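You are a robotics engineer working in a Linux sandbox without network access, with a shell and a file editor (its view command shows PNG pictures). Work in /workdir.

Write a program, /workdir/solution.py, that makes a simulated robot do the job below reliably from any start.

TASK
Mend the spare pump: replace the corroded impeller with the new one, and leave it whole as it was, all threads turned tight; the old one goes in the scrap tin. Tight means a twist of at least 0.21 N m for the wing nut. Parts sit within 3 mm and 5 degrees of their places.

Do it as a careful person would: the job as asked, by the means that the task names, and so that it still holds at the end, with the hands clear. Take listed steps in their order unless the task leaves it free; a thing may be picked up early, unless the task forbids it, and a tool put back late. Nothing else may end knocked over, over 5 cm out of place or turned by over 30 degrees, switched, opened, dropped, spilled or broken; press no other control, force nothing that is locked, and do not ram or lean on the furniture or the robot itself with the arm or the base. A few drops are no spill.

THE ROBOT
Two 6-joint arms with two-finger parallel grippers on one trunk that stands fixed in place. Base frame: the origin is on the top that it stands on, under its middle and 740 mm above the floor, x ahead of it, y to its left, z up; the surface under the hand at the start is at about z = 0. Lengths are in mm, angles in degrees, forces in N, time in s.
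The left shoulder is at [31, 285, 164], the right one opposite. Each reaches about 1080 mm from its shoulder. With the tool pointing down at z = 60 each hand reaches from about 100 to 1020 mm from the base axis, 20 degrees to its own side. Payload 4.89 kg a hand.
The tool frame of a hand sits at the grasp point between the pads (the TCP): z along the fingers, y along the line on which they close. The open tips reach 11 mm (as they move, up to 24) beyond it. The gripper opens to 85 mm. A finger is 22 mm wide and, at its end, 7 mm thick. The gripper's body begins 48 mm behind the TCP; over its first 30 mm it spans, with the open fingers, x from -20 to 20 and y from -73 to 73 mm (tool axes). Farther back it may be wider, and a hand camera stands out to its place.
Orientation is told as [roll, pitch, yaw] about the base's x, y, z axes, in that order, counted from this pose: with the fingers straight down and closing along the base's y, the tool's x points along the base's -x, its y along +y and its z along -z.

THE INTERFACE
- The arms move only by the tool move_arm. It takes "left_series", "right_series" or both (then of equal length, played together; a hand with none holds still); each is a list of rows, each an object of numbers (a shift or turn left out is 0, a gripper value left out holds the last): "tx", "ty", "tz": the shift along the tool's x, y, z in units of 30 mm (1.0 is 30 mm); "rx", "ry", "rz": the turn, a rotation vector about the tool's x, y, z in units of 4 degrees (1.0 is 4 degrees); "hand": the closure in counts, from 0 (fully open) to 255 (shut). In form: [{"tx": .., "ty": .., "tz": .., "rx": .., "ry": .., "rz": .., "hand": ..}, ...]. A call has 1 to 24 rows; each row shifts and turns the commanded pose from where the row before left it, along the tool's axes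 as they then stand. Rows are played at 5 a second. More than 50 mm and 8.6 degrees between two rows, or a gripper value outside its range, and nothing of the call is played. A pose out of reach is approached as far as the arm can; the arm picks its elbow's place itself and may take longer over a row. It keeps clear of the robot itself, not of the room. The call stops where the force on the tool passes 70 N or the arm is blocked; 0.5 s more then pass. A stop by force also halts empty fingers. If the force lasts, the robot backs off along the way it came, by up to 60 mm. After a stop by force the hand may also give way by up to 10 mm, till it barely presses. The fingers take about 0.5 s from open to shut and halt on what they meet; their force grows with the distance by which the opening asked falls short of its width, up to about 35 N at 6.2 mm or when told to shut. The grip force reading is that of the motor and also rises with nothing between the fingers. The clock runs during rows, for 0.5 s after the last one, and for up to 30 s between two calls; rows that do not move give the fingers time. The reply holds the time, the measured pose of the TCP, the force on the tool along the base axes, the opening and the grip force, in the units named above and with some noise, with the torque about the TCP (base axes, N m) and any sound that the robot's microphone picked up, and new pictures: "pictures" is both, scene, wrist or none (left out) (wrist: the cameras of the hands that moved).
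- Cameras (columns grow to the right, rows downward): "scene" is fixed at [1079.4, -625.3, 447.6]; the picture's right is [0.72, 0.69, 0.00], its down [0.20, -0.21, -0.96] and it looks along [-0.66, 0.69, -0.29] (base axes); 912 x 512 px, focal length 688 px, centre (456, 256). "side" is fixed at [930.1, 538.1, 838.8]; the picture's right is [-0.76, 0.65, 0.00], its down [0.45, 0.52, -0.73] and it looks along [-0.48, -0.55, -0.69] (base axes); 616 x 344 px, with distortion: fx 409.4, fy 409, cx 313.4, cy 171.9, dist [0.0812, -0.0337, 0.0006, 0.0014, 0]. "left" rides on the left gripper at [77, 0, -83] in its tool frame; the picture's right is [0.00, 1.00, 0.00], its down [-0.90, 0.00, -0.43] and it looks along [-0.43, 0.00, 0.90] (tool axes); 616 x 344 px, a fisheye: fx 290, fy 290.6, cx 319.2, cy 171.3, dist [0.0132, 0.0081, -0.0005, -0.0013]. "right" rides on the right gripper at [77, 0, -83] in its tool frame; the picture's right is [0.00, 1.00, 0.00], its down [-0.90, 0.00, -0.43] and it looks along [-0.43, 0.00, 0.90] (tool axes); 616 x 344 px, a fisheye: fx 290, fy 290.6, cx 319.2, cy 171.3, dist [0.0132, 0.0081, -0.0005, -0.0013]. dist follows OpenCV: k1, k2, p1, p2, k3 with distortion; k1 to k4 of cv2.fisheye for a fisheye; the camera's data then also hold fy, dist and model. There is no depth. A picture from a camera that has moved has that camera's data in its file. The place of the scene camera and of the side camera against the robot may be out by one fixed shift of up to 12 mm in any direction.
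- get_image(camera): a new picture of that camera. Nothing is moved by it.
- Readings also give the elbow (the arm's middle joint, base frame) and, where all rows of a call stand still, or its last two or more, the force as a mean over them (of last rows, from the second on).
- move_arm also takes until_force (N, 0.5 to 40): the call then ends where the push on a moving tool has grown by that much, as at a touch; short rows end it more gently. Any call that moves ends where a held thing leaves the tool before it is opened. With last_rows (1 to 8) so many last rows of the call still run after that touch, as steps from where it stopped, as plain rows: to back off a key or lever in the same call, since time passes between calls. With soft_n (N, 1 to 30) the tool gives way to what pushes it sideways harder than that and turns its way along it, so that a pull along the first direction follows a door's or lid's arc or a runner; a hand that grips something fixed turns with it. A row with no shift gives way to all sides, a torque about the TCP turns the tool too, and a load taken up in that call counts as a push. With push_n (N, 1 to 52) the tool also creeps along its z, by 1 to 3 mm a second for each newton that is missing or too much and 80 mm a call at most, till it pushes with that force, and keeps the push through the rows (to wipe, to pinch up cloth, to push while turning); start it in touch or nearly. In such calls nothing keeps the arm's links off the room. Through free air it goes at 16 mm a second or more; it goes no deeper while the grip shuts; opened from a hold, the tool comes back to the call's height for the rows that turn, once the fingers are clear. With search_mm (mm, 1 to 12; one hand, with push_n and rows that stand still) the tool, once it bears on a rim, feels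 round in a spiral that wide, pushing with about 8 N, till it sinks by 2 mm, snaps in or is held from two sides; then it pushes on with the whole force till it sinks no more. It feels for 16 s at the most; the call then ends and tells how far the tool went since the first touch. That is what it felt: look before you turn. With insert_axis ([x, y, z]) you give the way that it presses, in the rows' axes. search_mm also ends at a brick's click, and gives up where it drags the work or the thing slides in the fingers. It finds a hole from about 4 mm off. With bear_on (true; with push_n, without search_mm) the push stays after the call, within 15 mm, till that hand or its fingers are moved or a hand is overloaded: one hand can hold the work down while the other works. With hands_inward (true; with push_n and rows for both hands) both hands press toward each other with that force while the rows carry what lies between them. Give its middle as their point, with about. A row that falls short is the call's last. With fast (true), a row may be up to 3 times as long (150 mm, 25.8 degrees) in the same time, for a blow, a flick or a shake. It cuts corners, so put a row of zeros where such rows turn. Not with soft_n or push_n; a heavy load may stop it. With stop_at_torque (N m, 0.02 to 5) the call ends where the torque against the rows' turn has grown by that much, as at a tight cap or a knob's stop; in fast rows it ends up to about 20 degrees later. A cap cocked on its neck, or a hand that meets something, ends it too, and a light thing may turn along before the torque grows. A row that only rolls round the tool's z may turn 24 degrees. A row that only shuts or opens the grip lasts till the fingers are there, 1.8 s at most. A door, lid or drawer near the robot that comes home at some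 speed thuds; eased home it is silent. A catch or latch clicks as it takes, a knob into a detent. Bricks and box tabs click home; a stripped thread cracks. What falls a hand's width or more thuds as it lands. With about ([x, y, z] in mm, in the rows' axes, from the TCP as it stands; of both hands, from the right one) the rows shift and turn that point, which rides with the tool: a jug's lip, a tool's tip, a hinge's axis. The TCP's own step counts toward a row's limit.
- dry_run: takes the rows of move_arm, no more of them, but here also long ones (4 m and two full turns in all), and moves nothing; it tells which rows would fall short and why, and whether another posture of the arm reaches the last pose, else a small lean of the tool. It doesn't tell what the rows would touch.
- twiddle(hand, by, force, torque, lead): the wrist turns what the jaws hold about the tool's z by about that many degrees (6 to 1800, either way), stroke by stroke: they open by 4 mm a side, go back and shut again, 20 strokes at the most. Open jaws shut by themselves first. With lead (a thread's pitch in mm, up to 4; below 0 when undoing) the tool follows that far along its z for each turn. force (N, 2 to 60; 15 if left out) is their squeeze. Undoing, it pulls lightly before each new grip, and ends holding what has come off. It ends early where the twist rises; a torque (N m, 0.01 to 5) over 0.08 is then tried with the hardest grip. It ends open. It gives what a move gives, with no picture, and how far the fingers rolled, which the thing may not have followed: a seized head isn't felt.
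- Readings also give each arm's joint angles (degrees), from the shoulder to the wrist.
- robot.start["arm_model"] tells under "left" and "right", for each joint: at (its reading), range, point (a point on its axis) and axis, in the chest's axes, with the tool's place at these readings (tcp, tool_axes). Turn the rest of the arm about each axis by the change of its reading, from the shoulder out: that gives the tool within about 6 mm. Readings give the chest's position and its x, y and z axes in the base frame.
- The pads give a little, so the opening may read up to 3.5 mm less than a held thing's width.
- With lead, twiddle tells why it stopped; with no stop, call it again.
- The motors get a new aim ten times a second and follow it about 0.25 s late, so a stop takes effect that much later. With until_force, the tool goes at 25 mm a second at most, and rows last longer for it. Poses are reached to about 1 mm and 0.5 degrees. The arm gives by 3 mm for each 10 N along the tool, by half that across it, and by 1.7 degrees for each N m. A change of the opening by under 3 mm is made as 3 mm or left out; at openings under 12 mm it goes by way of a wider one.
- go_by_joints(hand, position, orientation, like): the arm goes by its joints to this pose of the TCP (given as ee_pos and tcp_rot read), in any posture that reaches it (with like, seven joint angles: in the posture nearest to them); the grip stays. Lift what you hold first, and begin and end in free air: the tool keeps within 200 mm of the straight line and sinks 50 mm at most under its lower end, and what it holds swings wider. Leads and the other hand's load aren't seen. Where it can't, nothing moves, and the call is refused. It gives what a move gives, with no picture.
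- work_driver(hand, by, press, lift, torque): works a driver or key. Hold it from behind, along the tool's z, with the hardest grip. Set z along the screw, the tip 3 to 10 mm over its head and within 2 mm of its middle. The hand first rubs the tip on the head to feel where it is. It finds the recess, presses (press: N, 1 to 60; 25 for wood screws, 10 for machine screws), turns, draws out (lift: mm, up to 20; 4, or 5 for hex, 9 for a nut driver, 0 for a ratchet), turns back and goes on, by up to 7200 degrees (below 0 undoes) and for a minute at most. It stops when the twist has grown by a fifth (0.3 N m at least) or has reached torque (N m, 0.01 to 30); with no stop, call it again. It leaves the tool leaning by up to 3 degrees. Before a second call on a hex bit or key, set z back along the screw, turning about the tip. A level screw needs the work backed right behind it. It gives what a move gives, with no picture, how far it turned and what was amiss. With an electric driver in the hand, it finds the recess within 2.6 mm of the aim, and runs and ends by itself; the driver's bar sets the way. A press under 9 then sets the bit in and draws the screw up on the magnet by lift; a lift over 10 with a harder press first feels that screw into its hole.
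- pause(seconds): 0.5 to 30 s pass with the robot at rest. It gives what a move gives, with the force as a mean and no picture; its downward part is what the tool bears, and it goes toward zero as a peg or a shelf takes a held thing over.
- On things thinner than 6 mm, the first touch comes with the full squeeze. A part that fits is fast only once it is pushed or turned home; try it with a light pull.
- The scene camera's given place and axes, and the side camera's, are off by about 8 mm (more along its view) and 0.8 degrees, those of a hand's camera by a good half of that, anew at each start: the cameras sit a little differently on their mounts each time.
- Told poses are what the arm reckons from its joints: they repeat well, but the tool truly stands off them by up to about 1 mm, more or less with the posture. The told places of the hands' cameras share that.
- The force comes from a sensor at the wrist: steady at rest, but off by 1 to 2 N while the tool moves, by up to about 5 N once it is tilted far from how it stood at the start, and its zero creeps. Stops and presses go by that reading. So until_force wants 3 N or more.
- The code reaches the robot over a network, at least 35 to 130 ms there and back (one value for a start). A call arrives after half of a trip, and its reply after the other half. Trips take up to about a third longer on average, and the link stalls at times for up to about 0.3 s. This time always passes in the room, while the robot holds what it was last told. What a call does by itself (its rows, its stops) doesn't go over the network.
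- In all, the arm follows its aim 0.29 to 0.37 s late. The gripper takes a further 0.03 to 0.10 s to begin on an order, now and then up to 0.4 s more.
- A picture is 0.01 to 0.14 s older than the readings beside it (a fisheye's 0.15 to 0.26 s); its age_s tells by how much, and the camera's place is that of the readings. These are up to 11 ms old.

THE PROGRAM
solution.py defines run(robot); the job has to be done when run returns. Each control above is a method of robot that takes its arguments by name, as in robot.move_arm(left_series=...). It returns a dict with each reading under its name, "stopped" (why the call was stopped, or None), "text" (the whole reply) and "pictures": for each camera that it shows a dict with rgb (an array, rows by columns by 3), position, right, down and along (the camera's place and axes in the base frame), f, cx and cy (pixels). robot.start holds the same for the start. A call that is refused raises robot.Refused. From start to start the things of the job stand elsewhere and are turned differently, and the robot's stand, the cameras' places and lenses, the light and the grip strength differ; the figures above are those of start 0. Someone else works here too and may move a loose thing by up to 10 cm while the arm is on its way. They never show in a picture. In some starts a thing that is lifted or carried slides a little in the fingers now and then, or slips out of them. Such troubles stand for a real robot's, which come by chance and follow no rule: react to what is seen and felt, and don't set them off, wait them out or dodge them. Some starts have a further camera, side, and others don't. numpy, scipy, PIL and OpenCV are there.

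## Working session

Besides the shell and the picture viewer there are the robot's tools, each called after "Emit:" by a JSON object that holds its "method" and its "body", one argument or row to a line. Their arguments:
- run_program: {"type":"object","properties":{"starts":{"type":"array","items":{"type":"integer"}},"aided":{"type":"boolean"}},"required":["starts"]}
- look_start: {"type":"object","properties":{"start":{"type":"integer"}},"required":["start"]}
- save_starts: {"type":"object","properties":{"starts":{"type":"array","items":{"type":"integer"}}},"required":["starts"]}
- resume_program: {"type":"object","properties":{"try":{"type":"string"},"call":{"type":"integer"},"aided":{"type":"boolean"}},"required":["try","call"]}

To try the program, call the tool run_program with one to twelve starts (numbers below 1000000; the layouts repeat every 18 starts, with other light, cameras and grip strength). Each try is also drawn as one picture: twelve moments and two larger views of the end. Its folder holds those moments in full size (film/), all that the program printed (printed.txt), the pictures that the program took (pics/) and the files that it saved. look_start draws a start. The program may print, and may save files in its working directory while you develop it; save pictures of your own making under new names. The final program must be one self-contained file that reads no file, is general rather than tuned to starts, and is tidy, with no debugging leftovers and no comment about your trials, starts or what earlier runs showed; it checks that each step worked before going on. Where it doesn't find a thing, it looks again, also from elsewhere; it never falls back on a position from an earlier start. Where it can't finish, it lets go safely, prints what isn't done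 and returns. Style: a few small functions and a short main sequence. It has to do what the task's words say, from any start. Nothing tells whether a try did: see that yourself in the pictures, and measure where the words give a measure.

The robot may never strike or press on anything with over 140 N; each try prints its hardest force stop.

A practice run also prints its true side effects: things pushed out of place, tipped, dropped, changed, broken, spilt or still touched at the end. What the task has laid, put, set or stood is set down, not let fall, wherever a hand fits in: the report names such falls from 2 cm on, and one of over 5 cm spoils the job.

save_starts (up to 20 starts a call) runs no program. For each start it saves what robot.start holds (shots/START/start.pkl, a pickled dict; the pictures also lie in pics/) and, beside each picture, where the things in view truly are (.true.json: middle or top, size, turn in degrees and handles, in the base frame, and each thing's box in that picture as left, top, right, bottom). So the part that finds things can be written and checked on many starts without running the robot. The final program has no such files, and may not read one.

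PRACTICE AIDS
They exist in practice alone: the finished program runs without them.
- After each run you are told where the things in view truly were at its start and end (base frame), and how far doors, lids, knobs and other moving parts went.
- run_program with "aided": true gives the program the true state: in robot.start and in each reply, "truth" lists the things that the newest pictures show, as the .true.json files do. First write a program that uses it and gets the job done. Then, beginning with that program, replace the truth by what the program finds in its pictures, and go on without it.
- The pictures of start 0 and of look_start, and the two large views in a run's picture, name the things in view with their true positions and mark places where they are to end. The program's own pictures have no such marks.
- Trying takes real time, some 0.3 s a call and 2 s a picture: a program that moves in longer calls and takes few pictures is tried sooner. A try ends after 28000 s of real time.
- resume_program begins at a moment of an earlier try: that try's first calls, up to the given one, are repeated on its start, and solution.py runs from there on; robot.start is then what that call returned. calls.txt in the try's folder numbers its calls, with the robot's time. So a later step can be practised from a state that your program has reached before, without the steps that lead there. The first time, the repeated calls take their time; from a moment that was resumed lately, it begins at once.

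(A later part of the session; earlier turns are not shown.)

View /workdir/w/card.png

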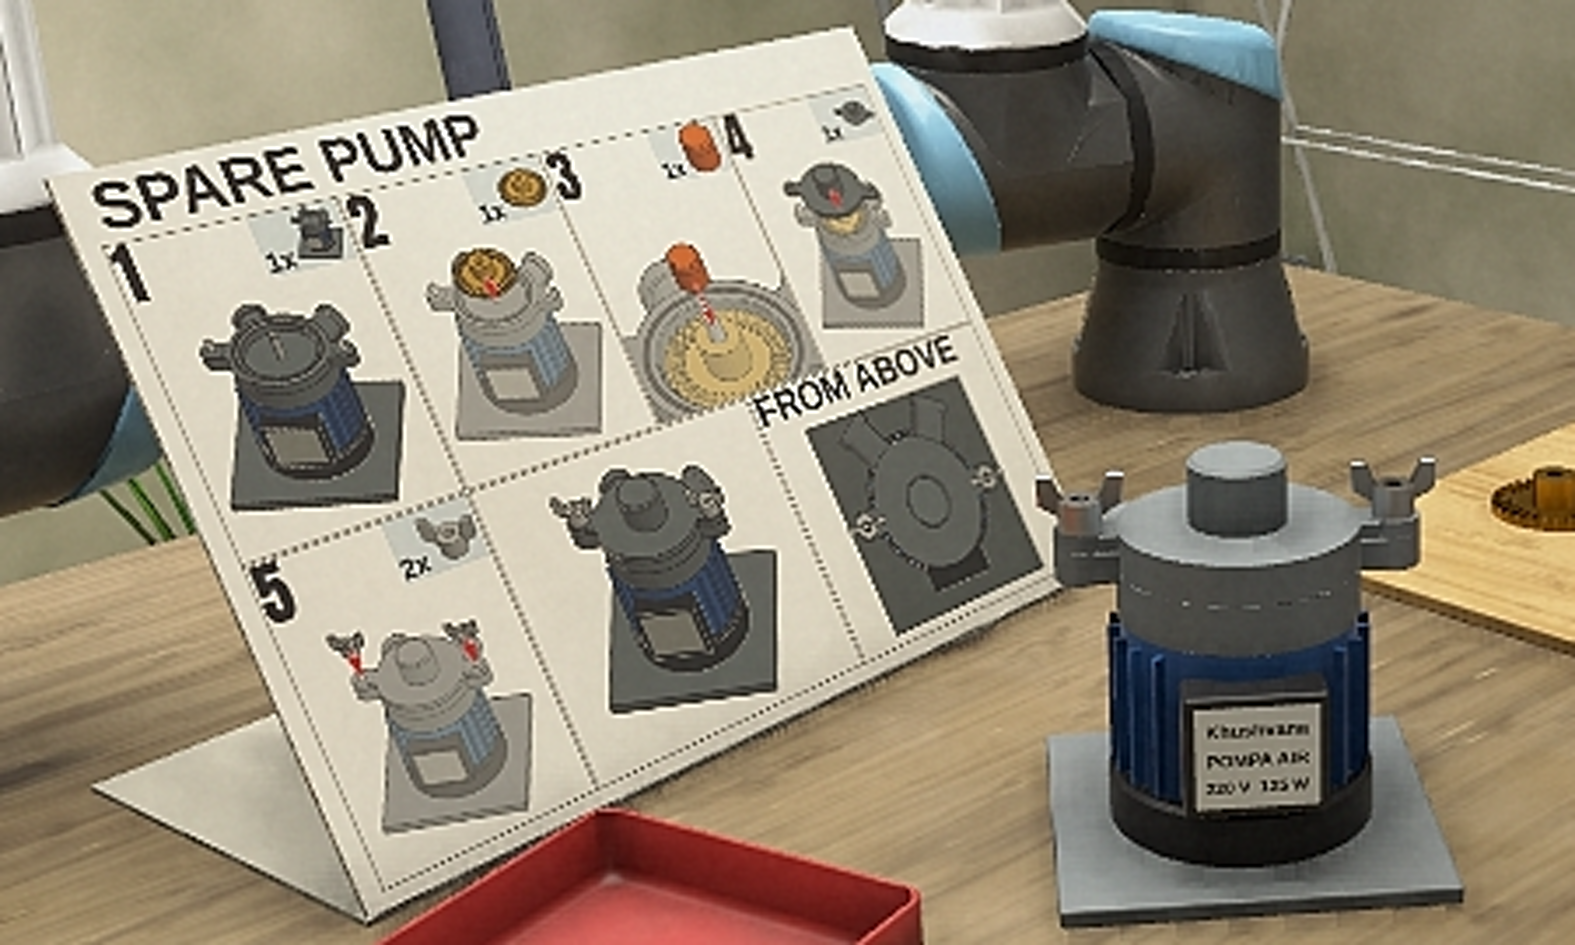

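View /workdir/w/ov0.png

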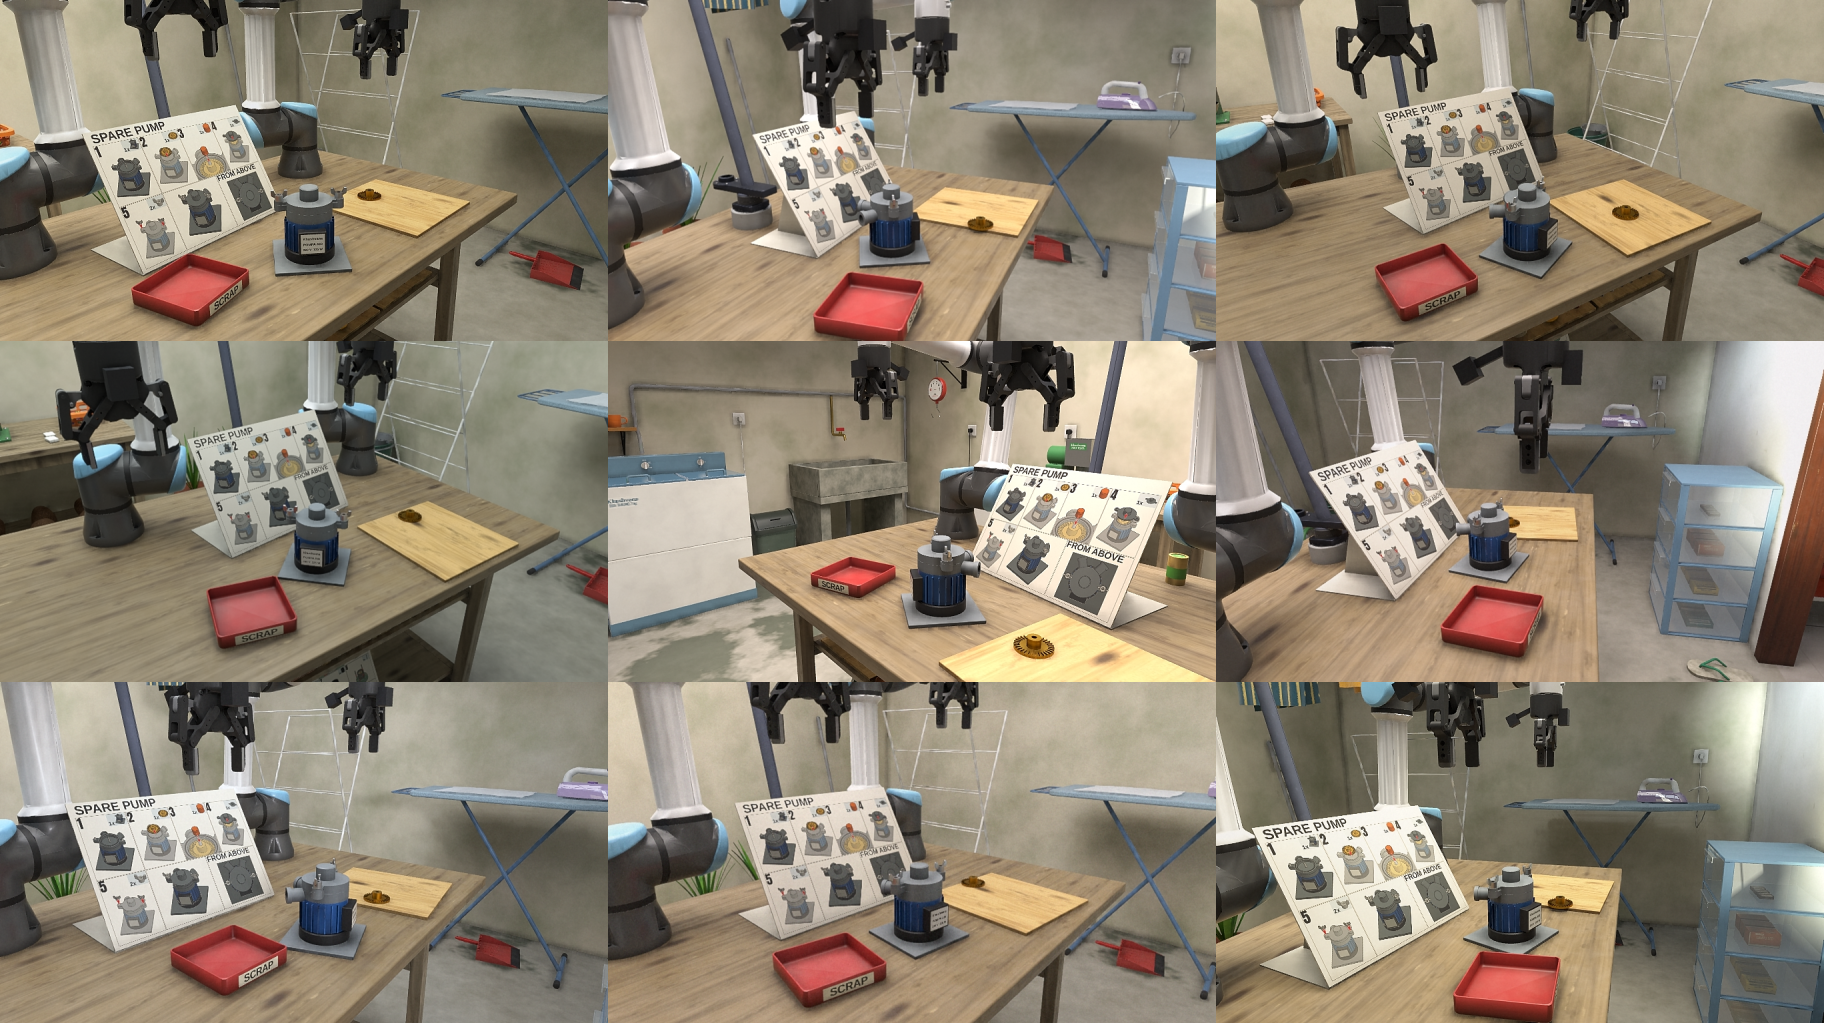

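View /workdir/w/ov1.png

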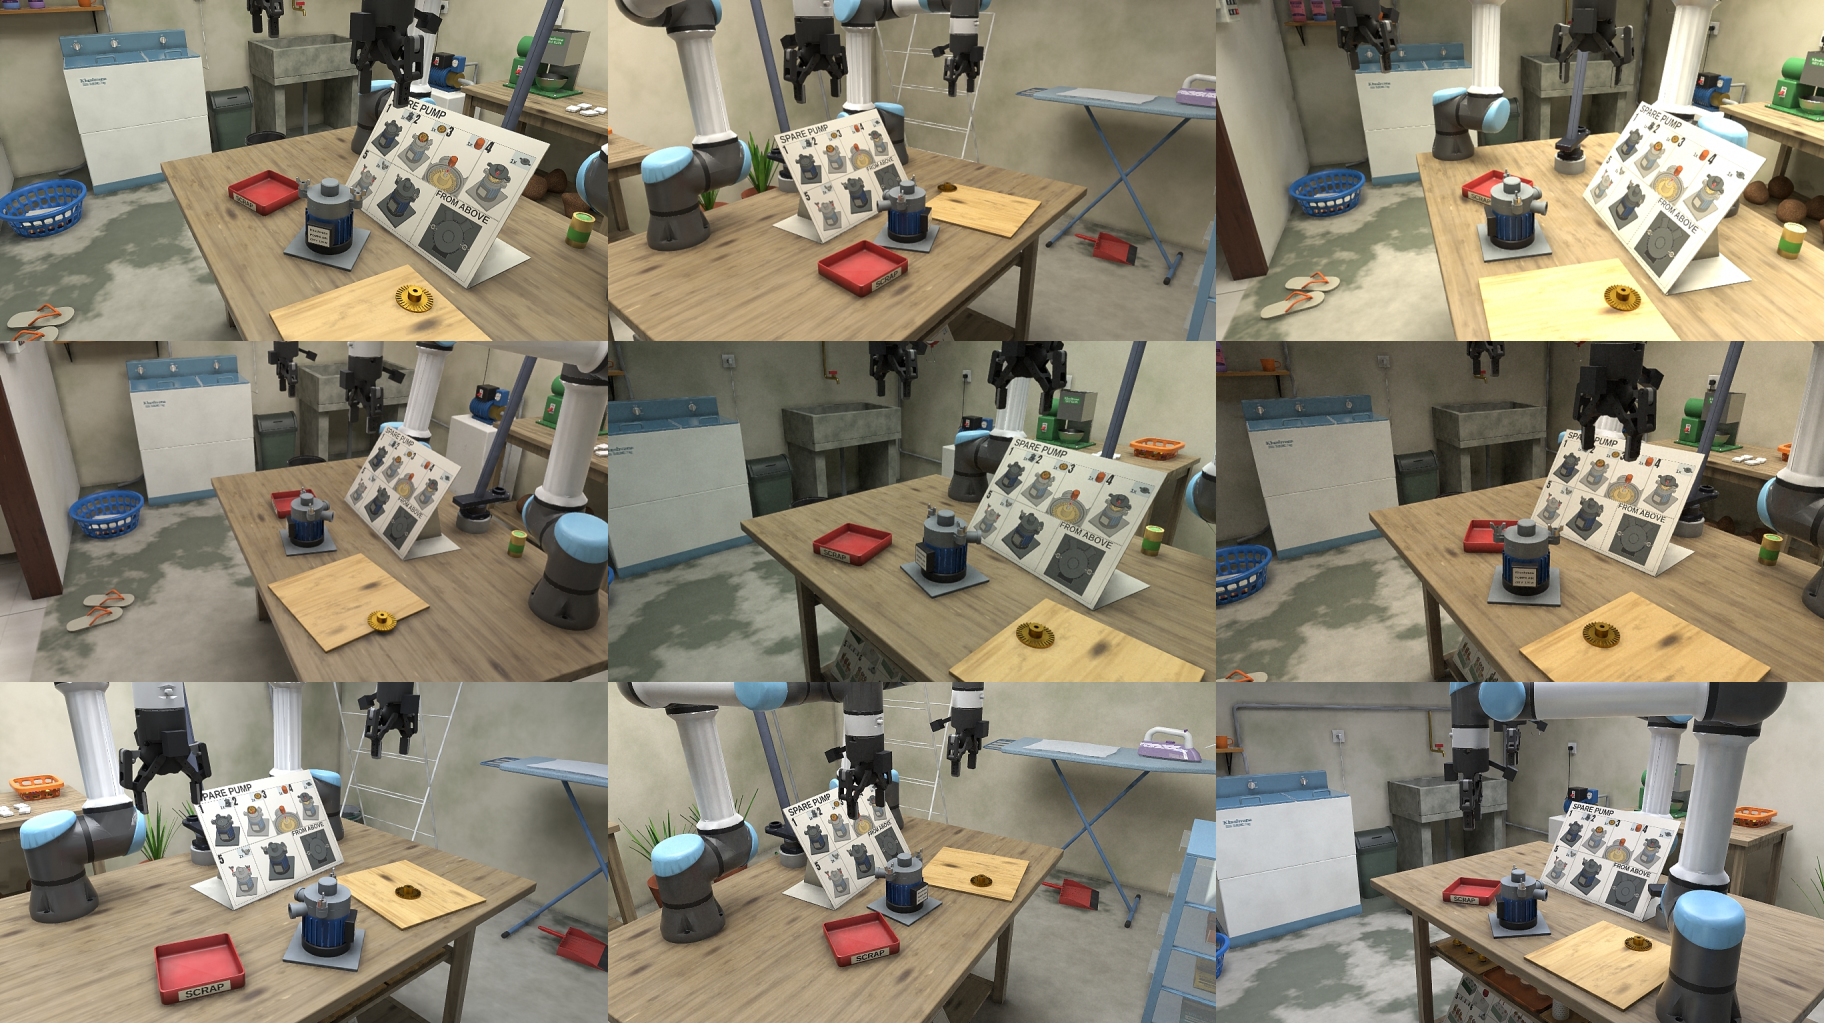

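```bash
cd /workdir; cat > w/c.py <<'E'
import pickle, numpy as np, cv2
d=pickle.load(open(f'shots/4/start.pkl','rb'))
a=cv2.resize(d['pictures']['scene']['rgb'][170:440,420:840,::-1],None,fx=4,fy=4,interpolation=cv2.INTER_CUBIC)
cv2.imwrite('w/card.png',a)
E
python3 w/c.py
```

```text
(no output)
```

View /workdir/w/card.png

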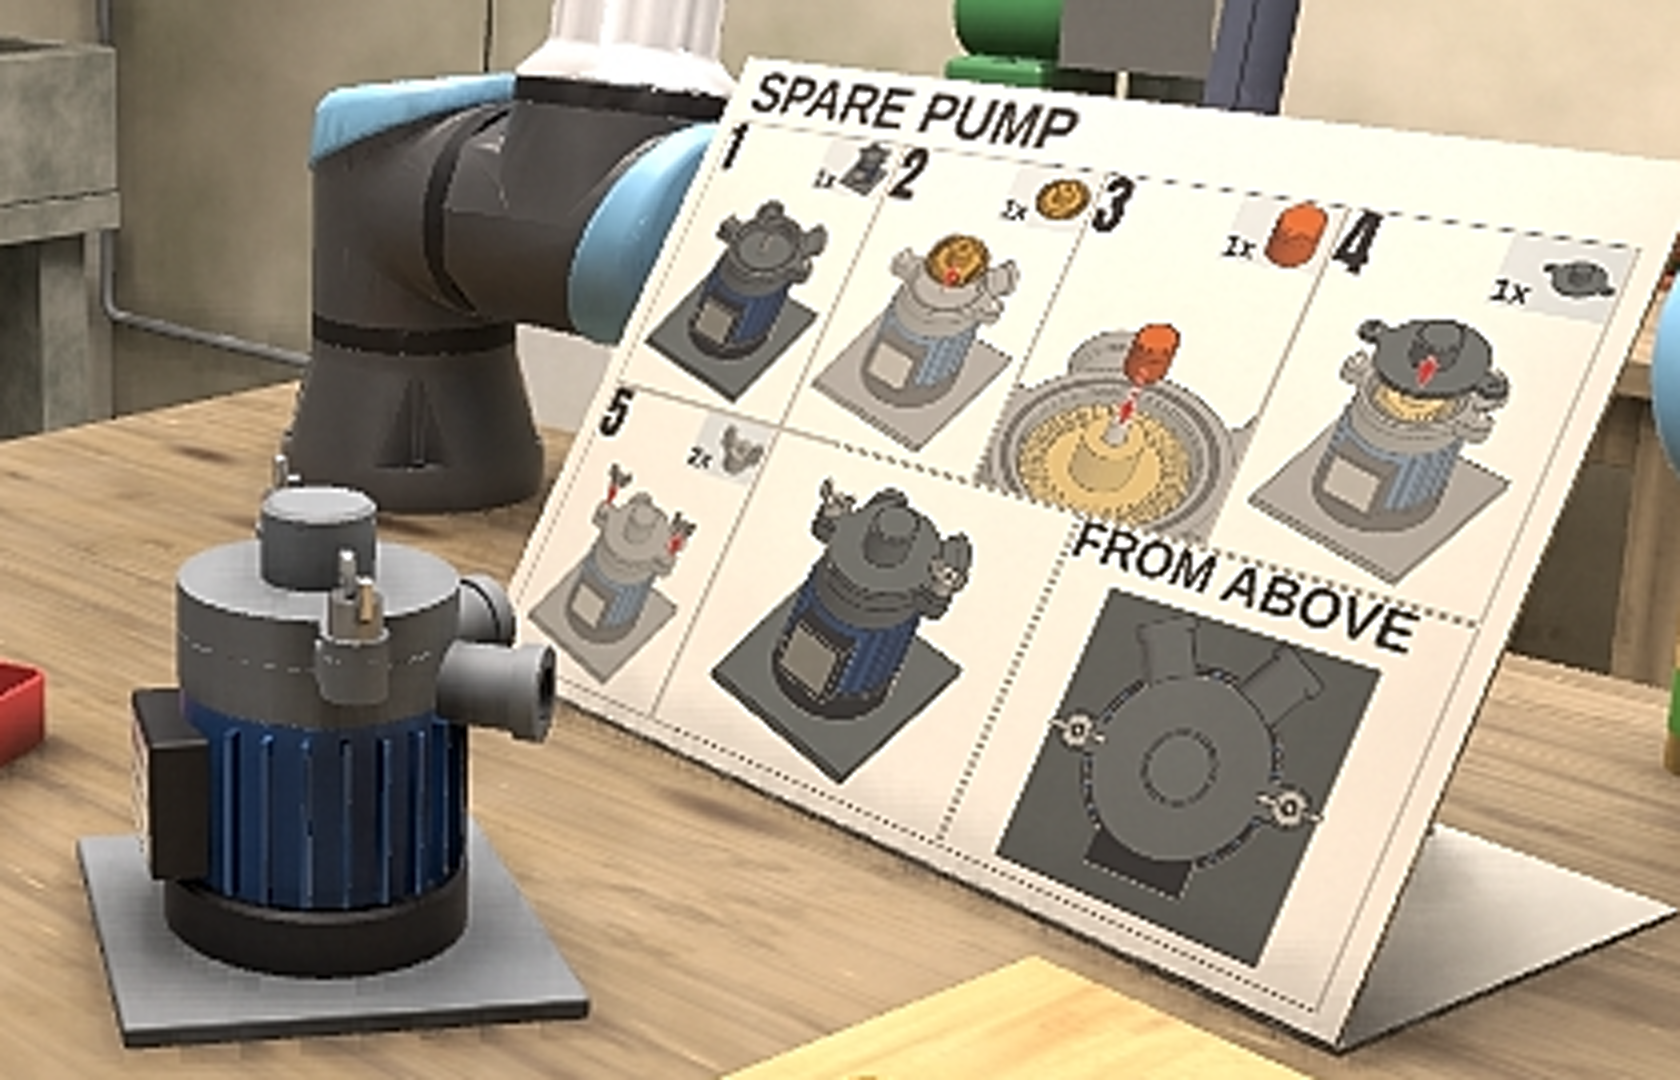

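Emit:
{"method": "look_start", "body": {
  "start": 17
}}

```text
time_s: 0.0
left_ee_pos: [508.1, 238.2, 333.7]
left_tcp_rot: [0.1, -0.1, 0.1]
left_contact_force: [0.0, 0.0, 0.0]
left_ft_torque: [0.0, 0.0, 0.0]
left_gripper_width: 85.3
left_gripper_force: 0.0
left_joint angles: [6.0, -3.7, 0.0, 95.5, 91.9, 90.1, 6.2]
left_elbow: [31.9, 415.8, 588.1]
right_ee_pos: [452.3, -144.6, 420.8]
right_tcp_rot: [0.0, 0.0, 0.0]
right_contact_force: [0.0, 0.0, 0.0]
right_ft_torque: [0.0, 0.0, 0.0]
right_gripper_width: 85.3
right_gripper_force: 0.1
right_joint angles: [18.8, -3.3, 0.0, 82.4, 79.0, 90.0, 18.8]
right_elbow: [34.0, -421.0, 588.1]
chest position: [0.0, 0.0, 164.0]
chest axes: [[1.0, -0.0002, 0.0], [0.0002, 1.0, 0.0], [0.0, 0.0, 1.0]]
pictures: runs/002_start17/pics/000_scene.png, runs/002_start17/pics/000_right.png, runs/002_start17/pics/000_left.png, runs/002_start17/pics/000_side.png
```

```bash
cd /workdir; cat > w/lib0.py <<'E'
import numpy as np, cv2, json, pickle
from scipy.spatial.transform import Rotation as Rot

DOWN = np.diag([-1.0, 1.0, -1.0])

def tool_axes(rpy):
    return Rot.from_euler('xyz', rpy, degrees=True).as_matrix() @ DOWN

def counts(width):
    return float(np.clip(255 * (1 - width / 85.0), 0, 255))

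class Hand:
    def __init__(self, robot, name, state):
        self.robot, self.name, self.state = robot, name, state
    def read(self, key):
        return self.state['last'][self.name + '_' + key]
    @property
    def pos(self): return np.array(self.read('ee_pos'), float)
    @property
    def axes(self): return tool_axes(self.read('tcp_rot'))
    @property
    def yaw(self): return self.read('tcp_rot')[2]
    @property
    def width(self): return self.read('gripper_width')
    @property
    def force(self): return np.array(self.read('contact_force'), float)
    def note(self, r, tag=''):
        self.state['last'] = r
        n = self.name
        print(f"[{r['time_s']:.1f}] {n} {tag} pos {r[n+'_ee_pos']} rot {r[n+'_tcp_rot']} F {r[n+'_contact_force']} T {r[n+'_ft_torque']} w {r[n+'_gripper_width']} g {r[n+'_gripper_force']} stop {r['stopped']}")
        extra = [l for l in r['text'].split('\n') if not l.startswith(('left_', 'right_', 'time_s', 'chest', 'pictures', 'truth'))]
        if extra: print('      >>', ' | '.join(extra)[:600])
        return r
    def play(self, rows, tag='', **kw):
        return self.note(self.robot.move_arm(**{self.name + '_series': rows}, **kw), tag)
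    def rows_to(self, pos, rpy, step=40.0, turn=8.0):
        p0, r0 = self.pos, self.axes
        r1 = r0 if rpy is None else tool_axes(rpy)
        rv = Rot.from_matrix(r0.T @ r1).as_rotvec()
        d = np.asarray(pos, float) - p0
        n = int(max(1, np.ceil(np.linalg.norm(d) / step), np.ceil(np.degrees(np.linalg.norm(rv)) / turn)))
        rows = []
        for i in range(n):
            r = r0 @ Rot.from_rotvec(rv * i / n).as_matrix()
            t = r.T @ d / n / 30
            a = np.degrees(rv) / n / 4
            rows.append(dict(tx=t[0], ty=t[1], tz=t[2], rx=a[0], ry=a[1], rz=a[2]))
        return [{k: float(v) for k, v in r.items()} for r in rows]
    def go(self, pos, rpy=None, step=40.0, hand=None, **kw):
        rows = self.rows_to(pos, rpy, step)
        if hand is not None: rows[0]['hand'] = hand
        while rows:
            r = self.play(rows[:24], 'go', **kw)
            rows = rows[24:]
            if r['stopped']: break
        return r
    def grip(self, c, **kw):
        return self.play([{'hand': c}], 'grip', **kw)
    def pause(self, s=0.5):
        return self.note(self.robot.pause(seconds=s), 'pause')
    def twiddle(self, **kw):
        return self.note(self.robot.twiddle(hand=self.name, **kw), 'twiddle ' + str(kw))
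    def look(self, cam=None):
        r = self.robot.get_image(camera=cam or self.name)
        if 'truth' in r:
            self.state['truth'] = r['truth']
        return r

def things(t):
    if isinstance(t, dict): t = t['things']
    return t
def show(t):
    for x in things(t): print('    T', {k: v for k, v in x.items() if k != 'box'})
def setup(robot):
    st = {'last': robot.start}
    return Hand(robot, 'left', st), Hand(robot, 'right', st)
E
cat > w/e.py <<'E'
def run(robot):
    L, R = setup(robot)
    print(type(robot.start['truth'])); show(robot.start['truth'])
    T = things(robot.start['truth'])
    nuts = [t for t in T if t['name'] == 'wing nut']
    c = np.array([t for t in T if t['name'] == 'pump motor'][0]['centre'])
    imp = np.array([t for t in T if t['name'] == 'new impeller'][0]['centre'])
    L.go([imp[0], imp[1], 200], [0, 0, 0])
    L.go([imp[0]+20, imp[1], 70], [0, 0, 0])
    r = L.look(); print(r.keys())
    L.go([imp[0]+20, imp[1], 70], [0, 0, 60])
    L.look()
    L.go([imp[0]+70, imp[1], 60], [0, 0, 0])
    L.look()
    for k in (0, 50, 100, 150, 180, 200, 220, 240, 255):
        L.grip(k)
    L.look()
    L.go([imp[0]+70, imp[1], 20], [0, 0, 0], until_force=4)
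    L.pause()
    L.go([imp[0]+70, imp[1], 60], [0, 0, 0])
    L.grip(170)
    L.go([imp[0]+70, imp[1], 20], [0, 0, 0], until_force=4)
    L.pause()
    L.go([imp[0]+70, imp[1], 60], [0, 0, 0])
    L.grip(0)
    L.go([imp[0]+70, imp[1], 10], [0, 0, 0], until_force=4)
    L.pause()
    L.go([imp[0]+70, imp[1], 250], [0, 0, 0])
    L.go([c[0]+40, c[1], 250], [0, 0, 0])
    L.look()
    n = max(nuts, key=lambda t: t['centre'][1])
    p = n['centre']
    L.go([p[0], p[1], 200], [0, 0, n['yaw']])
    L.look()
    L.go([p[0], p[1], 180], [0, 0, n['yaw'] - 90])
    L.look()
    L.go([p[0], p[1], 180], [0, 0, n['yaw']])
    L.grip(170)
    L.look()
E
cat w/lib0.py w/e.py > solution.py
```

```text
(no output)
```

Emit:
{"method": "run_program", "body": {
  "starts": [0],
  "aided": true
}}

```text
start 0: the program ran to its end; ended at 45 s after 37 calls; force stops 0; side effects: none; picture: runs/003_start0/film.png
truly, at the start (base frame, mm): pump motor middle [492.0, 8.0, 71.0], turned 50.0 degrees; new impeller middle [387.0, 359.0, 19.0], turned 80.0 degrees; pump cover middle [493.0, 7.0, 138.0], turned 50.0 degrees; wing nut middle [531.0, 53.0, 139.0], turned 50.0 degrees; wing nut middle [454.0, -38.0, 139.0], turned 50.0 degrees; spare scrap top [437.0, -239.0, 4.0], turned 106.0 degrees; pump board middle [461.0, 365.0, 5.0], turned 91.0 degrees; scrap tin middle [437.0, -239.0, 16.0], turned 106.0 degrees
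truly, at the end (base frame, mm): pump motor middle [492.0, 8.0, 71.0], turned 50.0 degrees; new impeller middle [387.0, 359.0, 19.0], turned 80.0 degrees; pump cover middle [493.0, 7.0, 138.0], turned 50.0 degrees; wing nut middle [531.0, 53.0, 139.0], turned 50.0 degrees; wing nut middle [454.0, -38.0, 139.0], turned 50.0 degrees; spare scrap top [437.0, -239.0, 4.0], turned 106.0 degrees; scrap tin middle [437.0, -239.0, 16.0], turned 106.0 degrees; pump board middle [461.0, 365.0, 5.0], turned 91.0 degrees; spare pump leaflet middle [191.0, -73.0, 133.0], turned 97.0 degrees
t hand): the force on the tool changed by as much as was asked; the commanded pose now lies on the row's line, as far along as the tool got
[25.5] left pause pos [457.2, 359.2, 32.4] rot [0.0, -0.3, -0.2] F [0.3, 0.2, 0.9] T [-0.01, 0.0, -0.02] w 28.1 g 0.0 stop None
[26.4] left go pos [457.2, 359.1, 60.1] rot [0.0, 0.3, 0.3] F [0.6, -0.3, 0.1] T [0.03, 0.1, 0.0] w 28.1 g 0.1 stop None
      >> left joints allow a turn about the tool's z of: [160.0, -180.0]
[27.6] left grip pos [457.2, 359.2, 59.9] rot [0.0, 0.3, 0.3] F [0.5, -0.2, 0.2] T [0.03, 0.08, 0.0] w 84.8 g 0.1 stop None
      >> left joints allow a turn about the tool's z of: [160.0, -180.0]
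[30.2] left go pos [457.0, 358.8, 19.4] rot [0.0, -0.1, -0.2] F [0.5, -0.5, 2.0] T [0.04, 0.02, -0.01] w 84.8 g 0.1 stop stopped in row 2 (left hand): the force on the tool changed by as much as was asked; the commanded pose now lies on the row's line, as far along as the tool got
      >> left joints allow a turn about the tool's z of: [160.0, -180.0] | stopped in row 2 (left hand): the force on the tool changed by as much as was asked; the commanded pose now lies on the row's line, as far along as the tool got
[31.2] left pause pos [457.0, 358.9, 19.4] rot [0.0, -0.2, -0.2] F [0.1, -0.5, 1.4] T [0.03, 0.0, -0.01] w 84.8 g 0.4 stop None
[33.0] left go pos [456.7, 359.0, 250.2] rot [0.0, -0.1, -0.2] F [0.3, -0.1, -0.4] T [0.04, 0.04, -0.01] w 84.8 g 0.2 stop None
      >> left joints allow a turn about the tool's z of: [160.0, -180.0]
[35.5] left go pos [533.2, 7.7, 249.9] rot [0.0, 0.2, 0.4] F [0.1, -0.4, 0.2] T [0.04, 0.02, -0.01] w 84.8 g 0.0 stop None
      >> left joints allow a turn about the tool's z of: [200.0, -140.0]
[37.6] left go pos [531.3, 53.3, 200.4] rot [-0.1, 0.1, 49.9] F [0.2, -0.5, 0.3] T [0.09, 0.03, 0.0] w 84.8 g 0.1 stop None
      >> left joints allow a turn about the tool's z of: [250.0, -100.0]
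[40.7] left go pos [531.8, 53.5, 179.1] rot [-0.1, 0.2, -40.0] F [0.0, 0.1, 0.2] T [-0.01, 0.01, 0.01] w 84.8 g 0.1 stop None
      >> left joints allow a turn about the tool's z of: [160.0, -190.0]
[43.7] left go pos [531.4, 53.0, 180.9] rot [-0.1, -0.2, 50.0] F [0.1, 0.0, 0.1] T [0.0, 0.02, -0.01] w 84.8 g 0.1 stop None
      >> left joints allow a turn about the tool's z of: [250.0, -100.0]
[45.0] left grip pos [531.4, 52.9, 180.9] rot [-0.1, -0.2, 50.0] F [-0.1, 0.1, 0.2] T [-0.01, -0.01, -0.01] w 28.4 g 0.1 stop None
      >> left joints allow a turn about the tool's z of: [250.0, -100.0]
```

```bash
cd /workdir; ls runs/003_start0 runs/003_start0/pics; grep -v '>>' runs/003_start0/printed.txt | cut -c1-170 | head -42; cat > w/sheet.py <<'E'
import sys, cv2, numpy as np
out, cols, scale, *fs = sys.argv[1:]
cols=int(cols); scale=float(scale)
ims=[cv2.imread(f) for f in fs]
h,w=ims[0].shape[:2]
ims=[cv2.resize(i,(int(w*scale),int(h*scale)),interpolation=cv2.INTER_CUBIC if scale>1 else cv2.INTER_AREA) for i in ims]
for i,f in zip(ims,fs): cv2.putText(i,f.split('/')[-1][:-4],(4,14),0,0.5,(0,255,255),1)
while len(ims)%cols: ims.append(np.zeros_like(ims[0]))
cv2.imwrite(out,np.vstack([np.hstack(ims[i:i+cols]) for i in range(0,len(ims),cols)]))
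E
python3 w/sheet.py w/s.png 2 1.3 $(ls runs/003_start0/pics/*left.png | tail -8)
```

```text
runs/003_start0:
calls.txt
film
film.png
pics
printed.txt
solution.py

runs/003_start0/pics:
000_left.json
000_left.png
000_right.json
000_right.png
000_scene.json
000_scene.png
000_side.json
000_side.png
003_left.json
003_left.png
006_left.json
006_left.png
008_left.json
008_left.png
020_left.json
020_left.png
036_left.json
036_left.png
038_left.json
038_left.png
041_left.json
041_left.png
044_left.json
044_left.png
<class 'list'>
    T {'name': 'pump motor', 'centre': [492.0, 8.0, 71.0], 'size': [150.0, 151.0, 142.0], 'yaw': 50.0, 'tilt': 0, 'foot_top_z': [0.0, 142.0]}
    T {'name': 'new impeller', 'centre': [387.0, 359.0, 19.0], 'size': [66.0, 66.0, 20.0], 'yaw': 80.0, 'tilt': 0, 'foot_top_z': [9.0, 29.0]}
    T {'name': 'pump cover', 'centre': [493.0, 7.0, 138.0], 'size': [141.0, 94.0, 32.0], 'yaw': 50.0, 'tilt': 0, 'foot_top_z': [122.0, 154.0]}
    T {'name': 'wing nut', 'centre': [531.0, 53.0, 139.0], 'size': [33.0, 17.0, 22.0], 'yaw': 50.0, 'tilt': 0, 'foot_top_z': [128.0, 150.0]}
    T {'name': 'wing nut', 'centre': [454.0, -38.0, 139.0], 'size': [33.0, 17.0, 22.0], 'yaw': 50.0, 'tilt': 0, 'foot_top_z': [128.0, 150.0]}
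    T {'name': 'spare scrap', 'top': [437.0, -239.0, 4.0], 'size': [144.0, 144.0], 'yaw': 106.0}
    T {'name': 'pump board', 'centre': [461.0, 365.0, 5.0], 'size': [280.0, 300.0, 9.0], 'yaw': 91.0, 'tilt': 0, 'foot_top_z': [0.0, 9.0]}
    T {'name': 'scrap tin', 'centre': [437.0, -239.0, 16.0], 'size': [150.0, 150.0, 32.0], 'yaw': 106.0, 'tilt': 0, 'foot_top_z': [0.0, 32.0]}
[2.3] left go pos [386.4, 358.8, 200.1] rot [-0.2, -0.1, 0.0] F [0.8, 0.0, 0.5] T [0.0, 0.12, 0.0] w 85.1 g 0.0 stop None
[3.7] left go pos [407.3, 359.4, 70.0] rot [0.0, 0.2, 0.0] F [0.2, -0.3, 0.9] T [0.05, 0.05, 0.0] w 85.1 g 0.2 stop None
dict_keys(['stopped', 'text', 'taken', 'truth', 'pictures'])
[6.0] left go pos [407.0, 359.4, 69.8] rot [0.1, 0.0, 59.9] F [-0.4, -0.1, 0.9] T [0.01, -0.06, 0.01] w 85.1 g 0.0 stop None
[8.3] left go pos [457.1, 358.6, 60.8] rot [0.4, 0.0, 0.1] F [-0.2, -0.2, -0.3] T [0.02, -0.02, 0.0] w 85.1 g 0.1 stop None
[9.2] left grip pos [457.0, 358.7, 60.9] rot [0.3, 0.0, 0.3] F [-0.2, -0.3, 0.1] T [0.03, -0.01, 0.0] w 85.1 g 0.0 stop None
[10.2] left grip pos [457.0, 358.7, 60.9] rot [0.3, 0.0, 0.3] F [-0.1, -0.2, -0.3] T [0.02, -0.01, 0.01] w 68.4 g 0.1 stop None
[11.2] left grip pos [457.0, 358.7, 60.8] rot [0.3, 0.0, 0.3] F [-0.3, -0.1, -0.3] T [0.0, -0.03, 0.01] w 52.4 g 0.1 stop None
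[12.2] left grip pos [457.0, 358.7, 60.8] rot [0.3, 0.0, 0.3] F [-0.1, -0.4, -0.3] T [0.05, 0.0, 0.0] w 35.3 g 0.2 stop None
[13.3] left grip pos [457.0, 358.7, 60.8] rot [0.3, 0.0, 0.3] F [-0.2, -0.1, -0.3] T [0.0, -0.01, 0.01] w 25.2 g 0.1 stop None
[14.3] left grip pos [457.0, 358.7, 60.8] rot [0.3, 0.0, 0.3] F [-0.2, -0.2, -0.2] T [0.02, -0.01, 0.0] w 18.4 g 0.0 stop None
[15.3] left grip pos [457.0, 358.7, 60.8] rot [0.3, 0.0, 0.3] F [-0.3, -0.1, -0.1] T [0.0, -0.02, 0.01] w 11.2 g 0.0 stop None
[16.4] left grip pos [457.0, 358.7, 60.8] rot [0.3, 0.0, 0.3] F [-0.1, -0.1, -0.1] T [0.0, 0.0, 0.0] w 4.9 g 0.0 stop None
[17.4] left grip pos [457.0, 358.7, 60.8] rot [0.3, 0.0, 0.3] F [0.0, -0.3, -0.1] T [0.03, 0.01, 0.01] w 0.0 g 28.2 stop None
[19.5] left go pos [457.0, 358.8, 32.4] rot [0.0, -0.3, -0.2] F [0.6, 0.2, 0.3] T [-0.02, 0.08, 0.0] w 0.0 g 28.5 stop stopped in row 2 (left hand): the force on the tool
[20.6] left pause pos [457.1, 358.8, 32.8] rot [0.0, -0.3, -0.2] F [0.4, 0.2, 0.1] T [-0.02, 0.08, 0.0] w 0.0 g 28.2 stop None
[21.4] left go pos [456.7, 358.8, 59.6] rot [0.0, 0.3, 0.3] F [0.2, -0.2, -0.5] T [0.03, 0.04, -0.01] w 0.0 g 28.3 stop None
[22.4] left grip pos [456.8, 358.8, 59.5] rot [0.0, 0.3, 0.3] F [0.0, 0.0, -0.3] T [0.0, 0.01, -0.02] w 28.1 g 0.0 stop None
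[24.5] left go pos [457.4, 359.2, 32.4] rot [0.0, -0.3, -0.2] F [0.5, -0.1, 1.5] T [0.03, -0.02, -0.02] w 28.1 g 0.1 stop stopped in row 1 (left hand): the force on the t
[25.5] left pause pos [457.2, 359.2, 32.4] rot [0.0, -0.3, -0.2] F [0.3, 0.2, 0.9] T [-0.01, 0.0, -0.02] w 28.1 g 0.0 stop None
[26.4] left go pos [457.2, 359.1, 60.1] rot [0.0, 0.3, 0.3] F [0.6, -0.3, 0.1] T [0.03, 0.1, 0.0] w 28.1 g 0.1 stop None
[27.6] left grip pos [457.2, 359.2, 59.9] rot [0.0, 0.3, 0.3] F [0.5, -0.2, 0.2] T [0.03, 0.08, 0.0] w 84.8 g 0.1 stop None
[30.2] left go pos [457.0, 358.8, 19.4] rot [0.0, -0.1, -0.2] F [0.5, -0.5, 2.0] T [0.04, 0.02, -0.01] w 84.8 g 0.1 stop stopped in row 2 (left hand): the force on the to
[31.2] left pause pos [457.0, 358.9, 19.4] rot [0.0, -0.2, -0.2] F [0.1, -0.5, 1.4] T [0.03, 0.0, -0.01] w 84.8 g 0.4 stop None
[33.0] left go pos [456.7, 359.0, 250.2] rot [0.0, -0.1, -0.2] F [0.3, -0.1, -0.4] T [0.04, 0.04, -0.01] w 84.8 g 0.2 stop None
[35.5] left go pos [533.2, 7.7, 249.9] rot [0.0, 0.2, 0.4] F [0.1, -0.4, 0.2] T [0.04, 0.02, -0.01] w 84.8 g 0.0 stop None
[37.6] left go pos [531.3, 53.3, 200.4] rot [-0.1, 0.1, 49.9] F [0.2, -0.5, 0.3] T [0.09, 0.03, 0.0] w 84.8 g 0.1 stop None
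[40.7] left go pos [531.8, 53.5, 179.1] rot [-0.1, 0.2, -40.0] F [0.0, 0.1, 0.2] T [-0.01, 0.01, 0.01] w 84.8 g 0.1 stop None
[43.7] left go pos [531.4, 53.0, 180.9] rot [-0.1, -0.2, 50.0] F [0.1, 0.0, 0.1] T [0.0, 0.02, -0.01] w 84.8 g 0.1 stop None
[45.0] left grip pos [531.4, 52.9, 180.9] rot [-0.1, -0.2, 50.0] F [-0.1, 0.1, 0.2] T [-0.01, -0.01, -0.01] w 28.4 g 0.1 stop None
```

View /workdir/w/s.png

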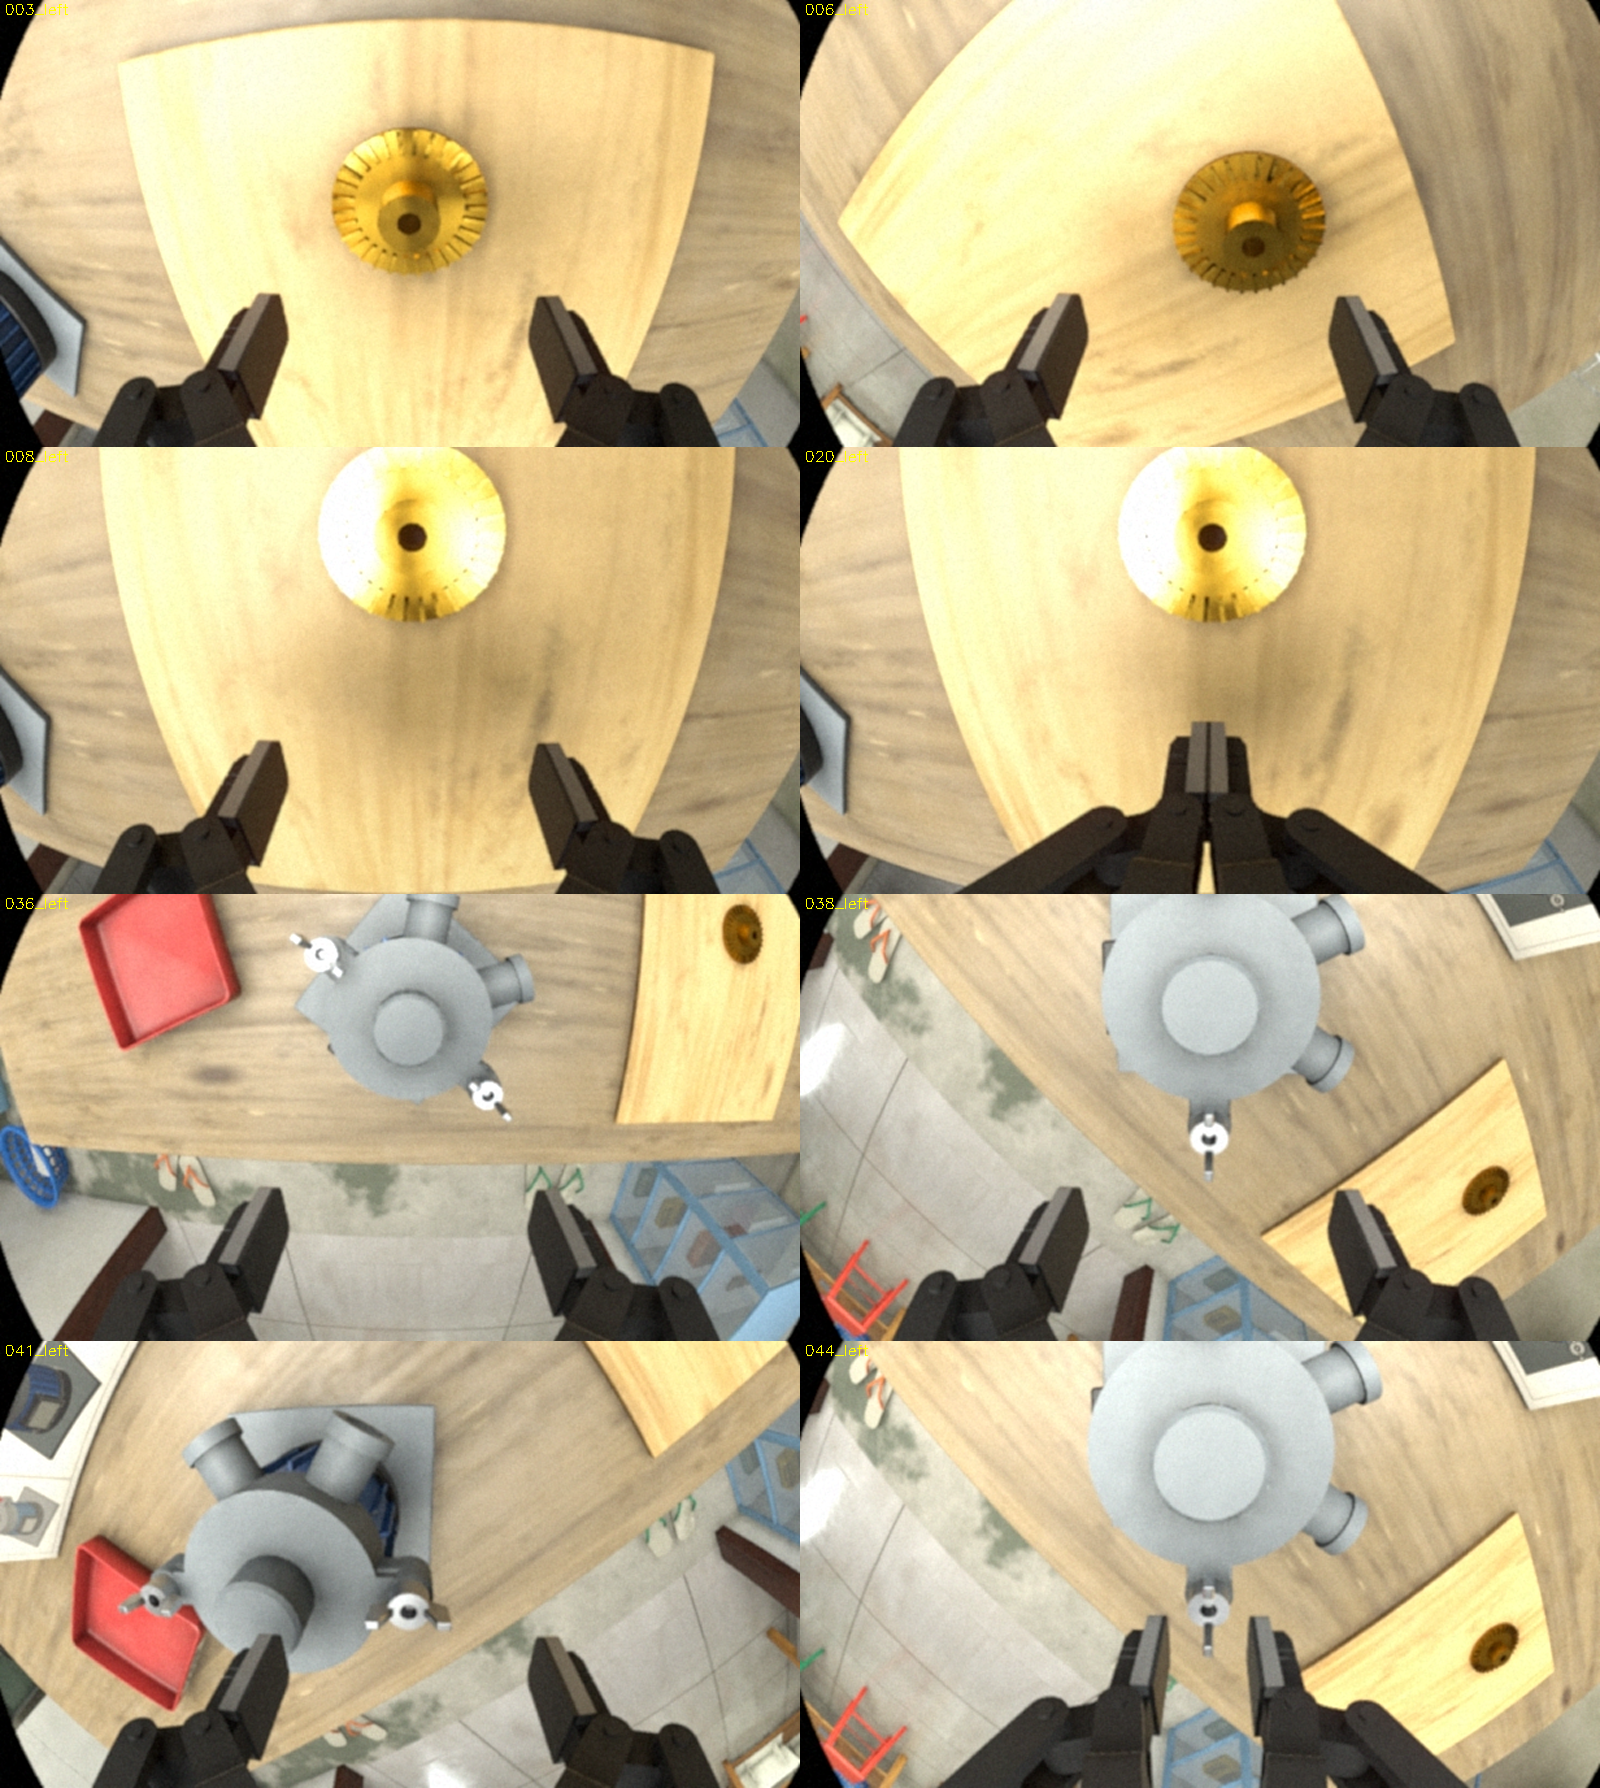

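```bash
cd /workdir; python3 - <<'E'
s=open('w/lib0.py').read()
s=s.replace("'chest', 'pictures', 'truth'))]","'chest', 'pictures', 'truth', 'left joints', 'right joints', 'stopped in row'))]")
s=s.replace("stop {r['stopped']}","stop {str(r['stopped'])[:70] if r['stopped'] else ''}")
s=s.replace("    def grip(self","""    def settle(self, pos, rpy, tol=0.25):
        self.go(pos, rpy)
        for _ in range(3):
            if np.linalg.norm(self.pos - pos) < tol: break
            self.go(pos, rpy)
    def grip(self""")
s=s.replace("""def show(t):
    for x in things(t): print('    T', {k: v for k, v in x.items() if k != 'box'})""","""def show(t, skip=('board', 'scrap', 'leaflet')):
    for x in things(t):
        if not any(k in x['name'] for k in skip): print('    T', x['name'], x.get('centre'), x['size'], x['yaw'], x.get('tilt'), x.get('foot_top_z'), {k: v for k, v in x.items() if k not in ('box','name','centre','size','yaw','tilt','foot_top_z')})""")
open('w/lib0.py','w').write(s)
E
cat > w/e.py <<'E'
def run(robot):
    L, R = setup(robot)
    T = things(robot.start['truth'])
    nuts = [t for t in T if t['name'] == 'wing nut']
    n = max(nuts, key=lambda t: t['centre'][1])
    p = n['centre']
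    L.go([p[0], p[1], 200], [0, 0, n['yaw']], hand=130)
    L.settle([p[0], p[1], 155], [0, 0, n['yaw']])
    L.look()
    L.grip(255)
    L.pause()
    L.look()
    L.twiddle(by=-90, lead=-1.25, force=30, torque=0.6)
    show(L.look()['truth'])
    L.twiddle(by=-360, lead=-1.25, force=30)
    show(L.look()['truth'])
    L.twiddle(by=-720, lead=-1.25, force=30)
    show(L.look()['truth'])
E
cat w/lib0.py w/e.py > solution.py
```

```text
(no output)
```

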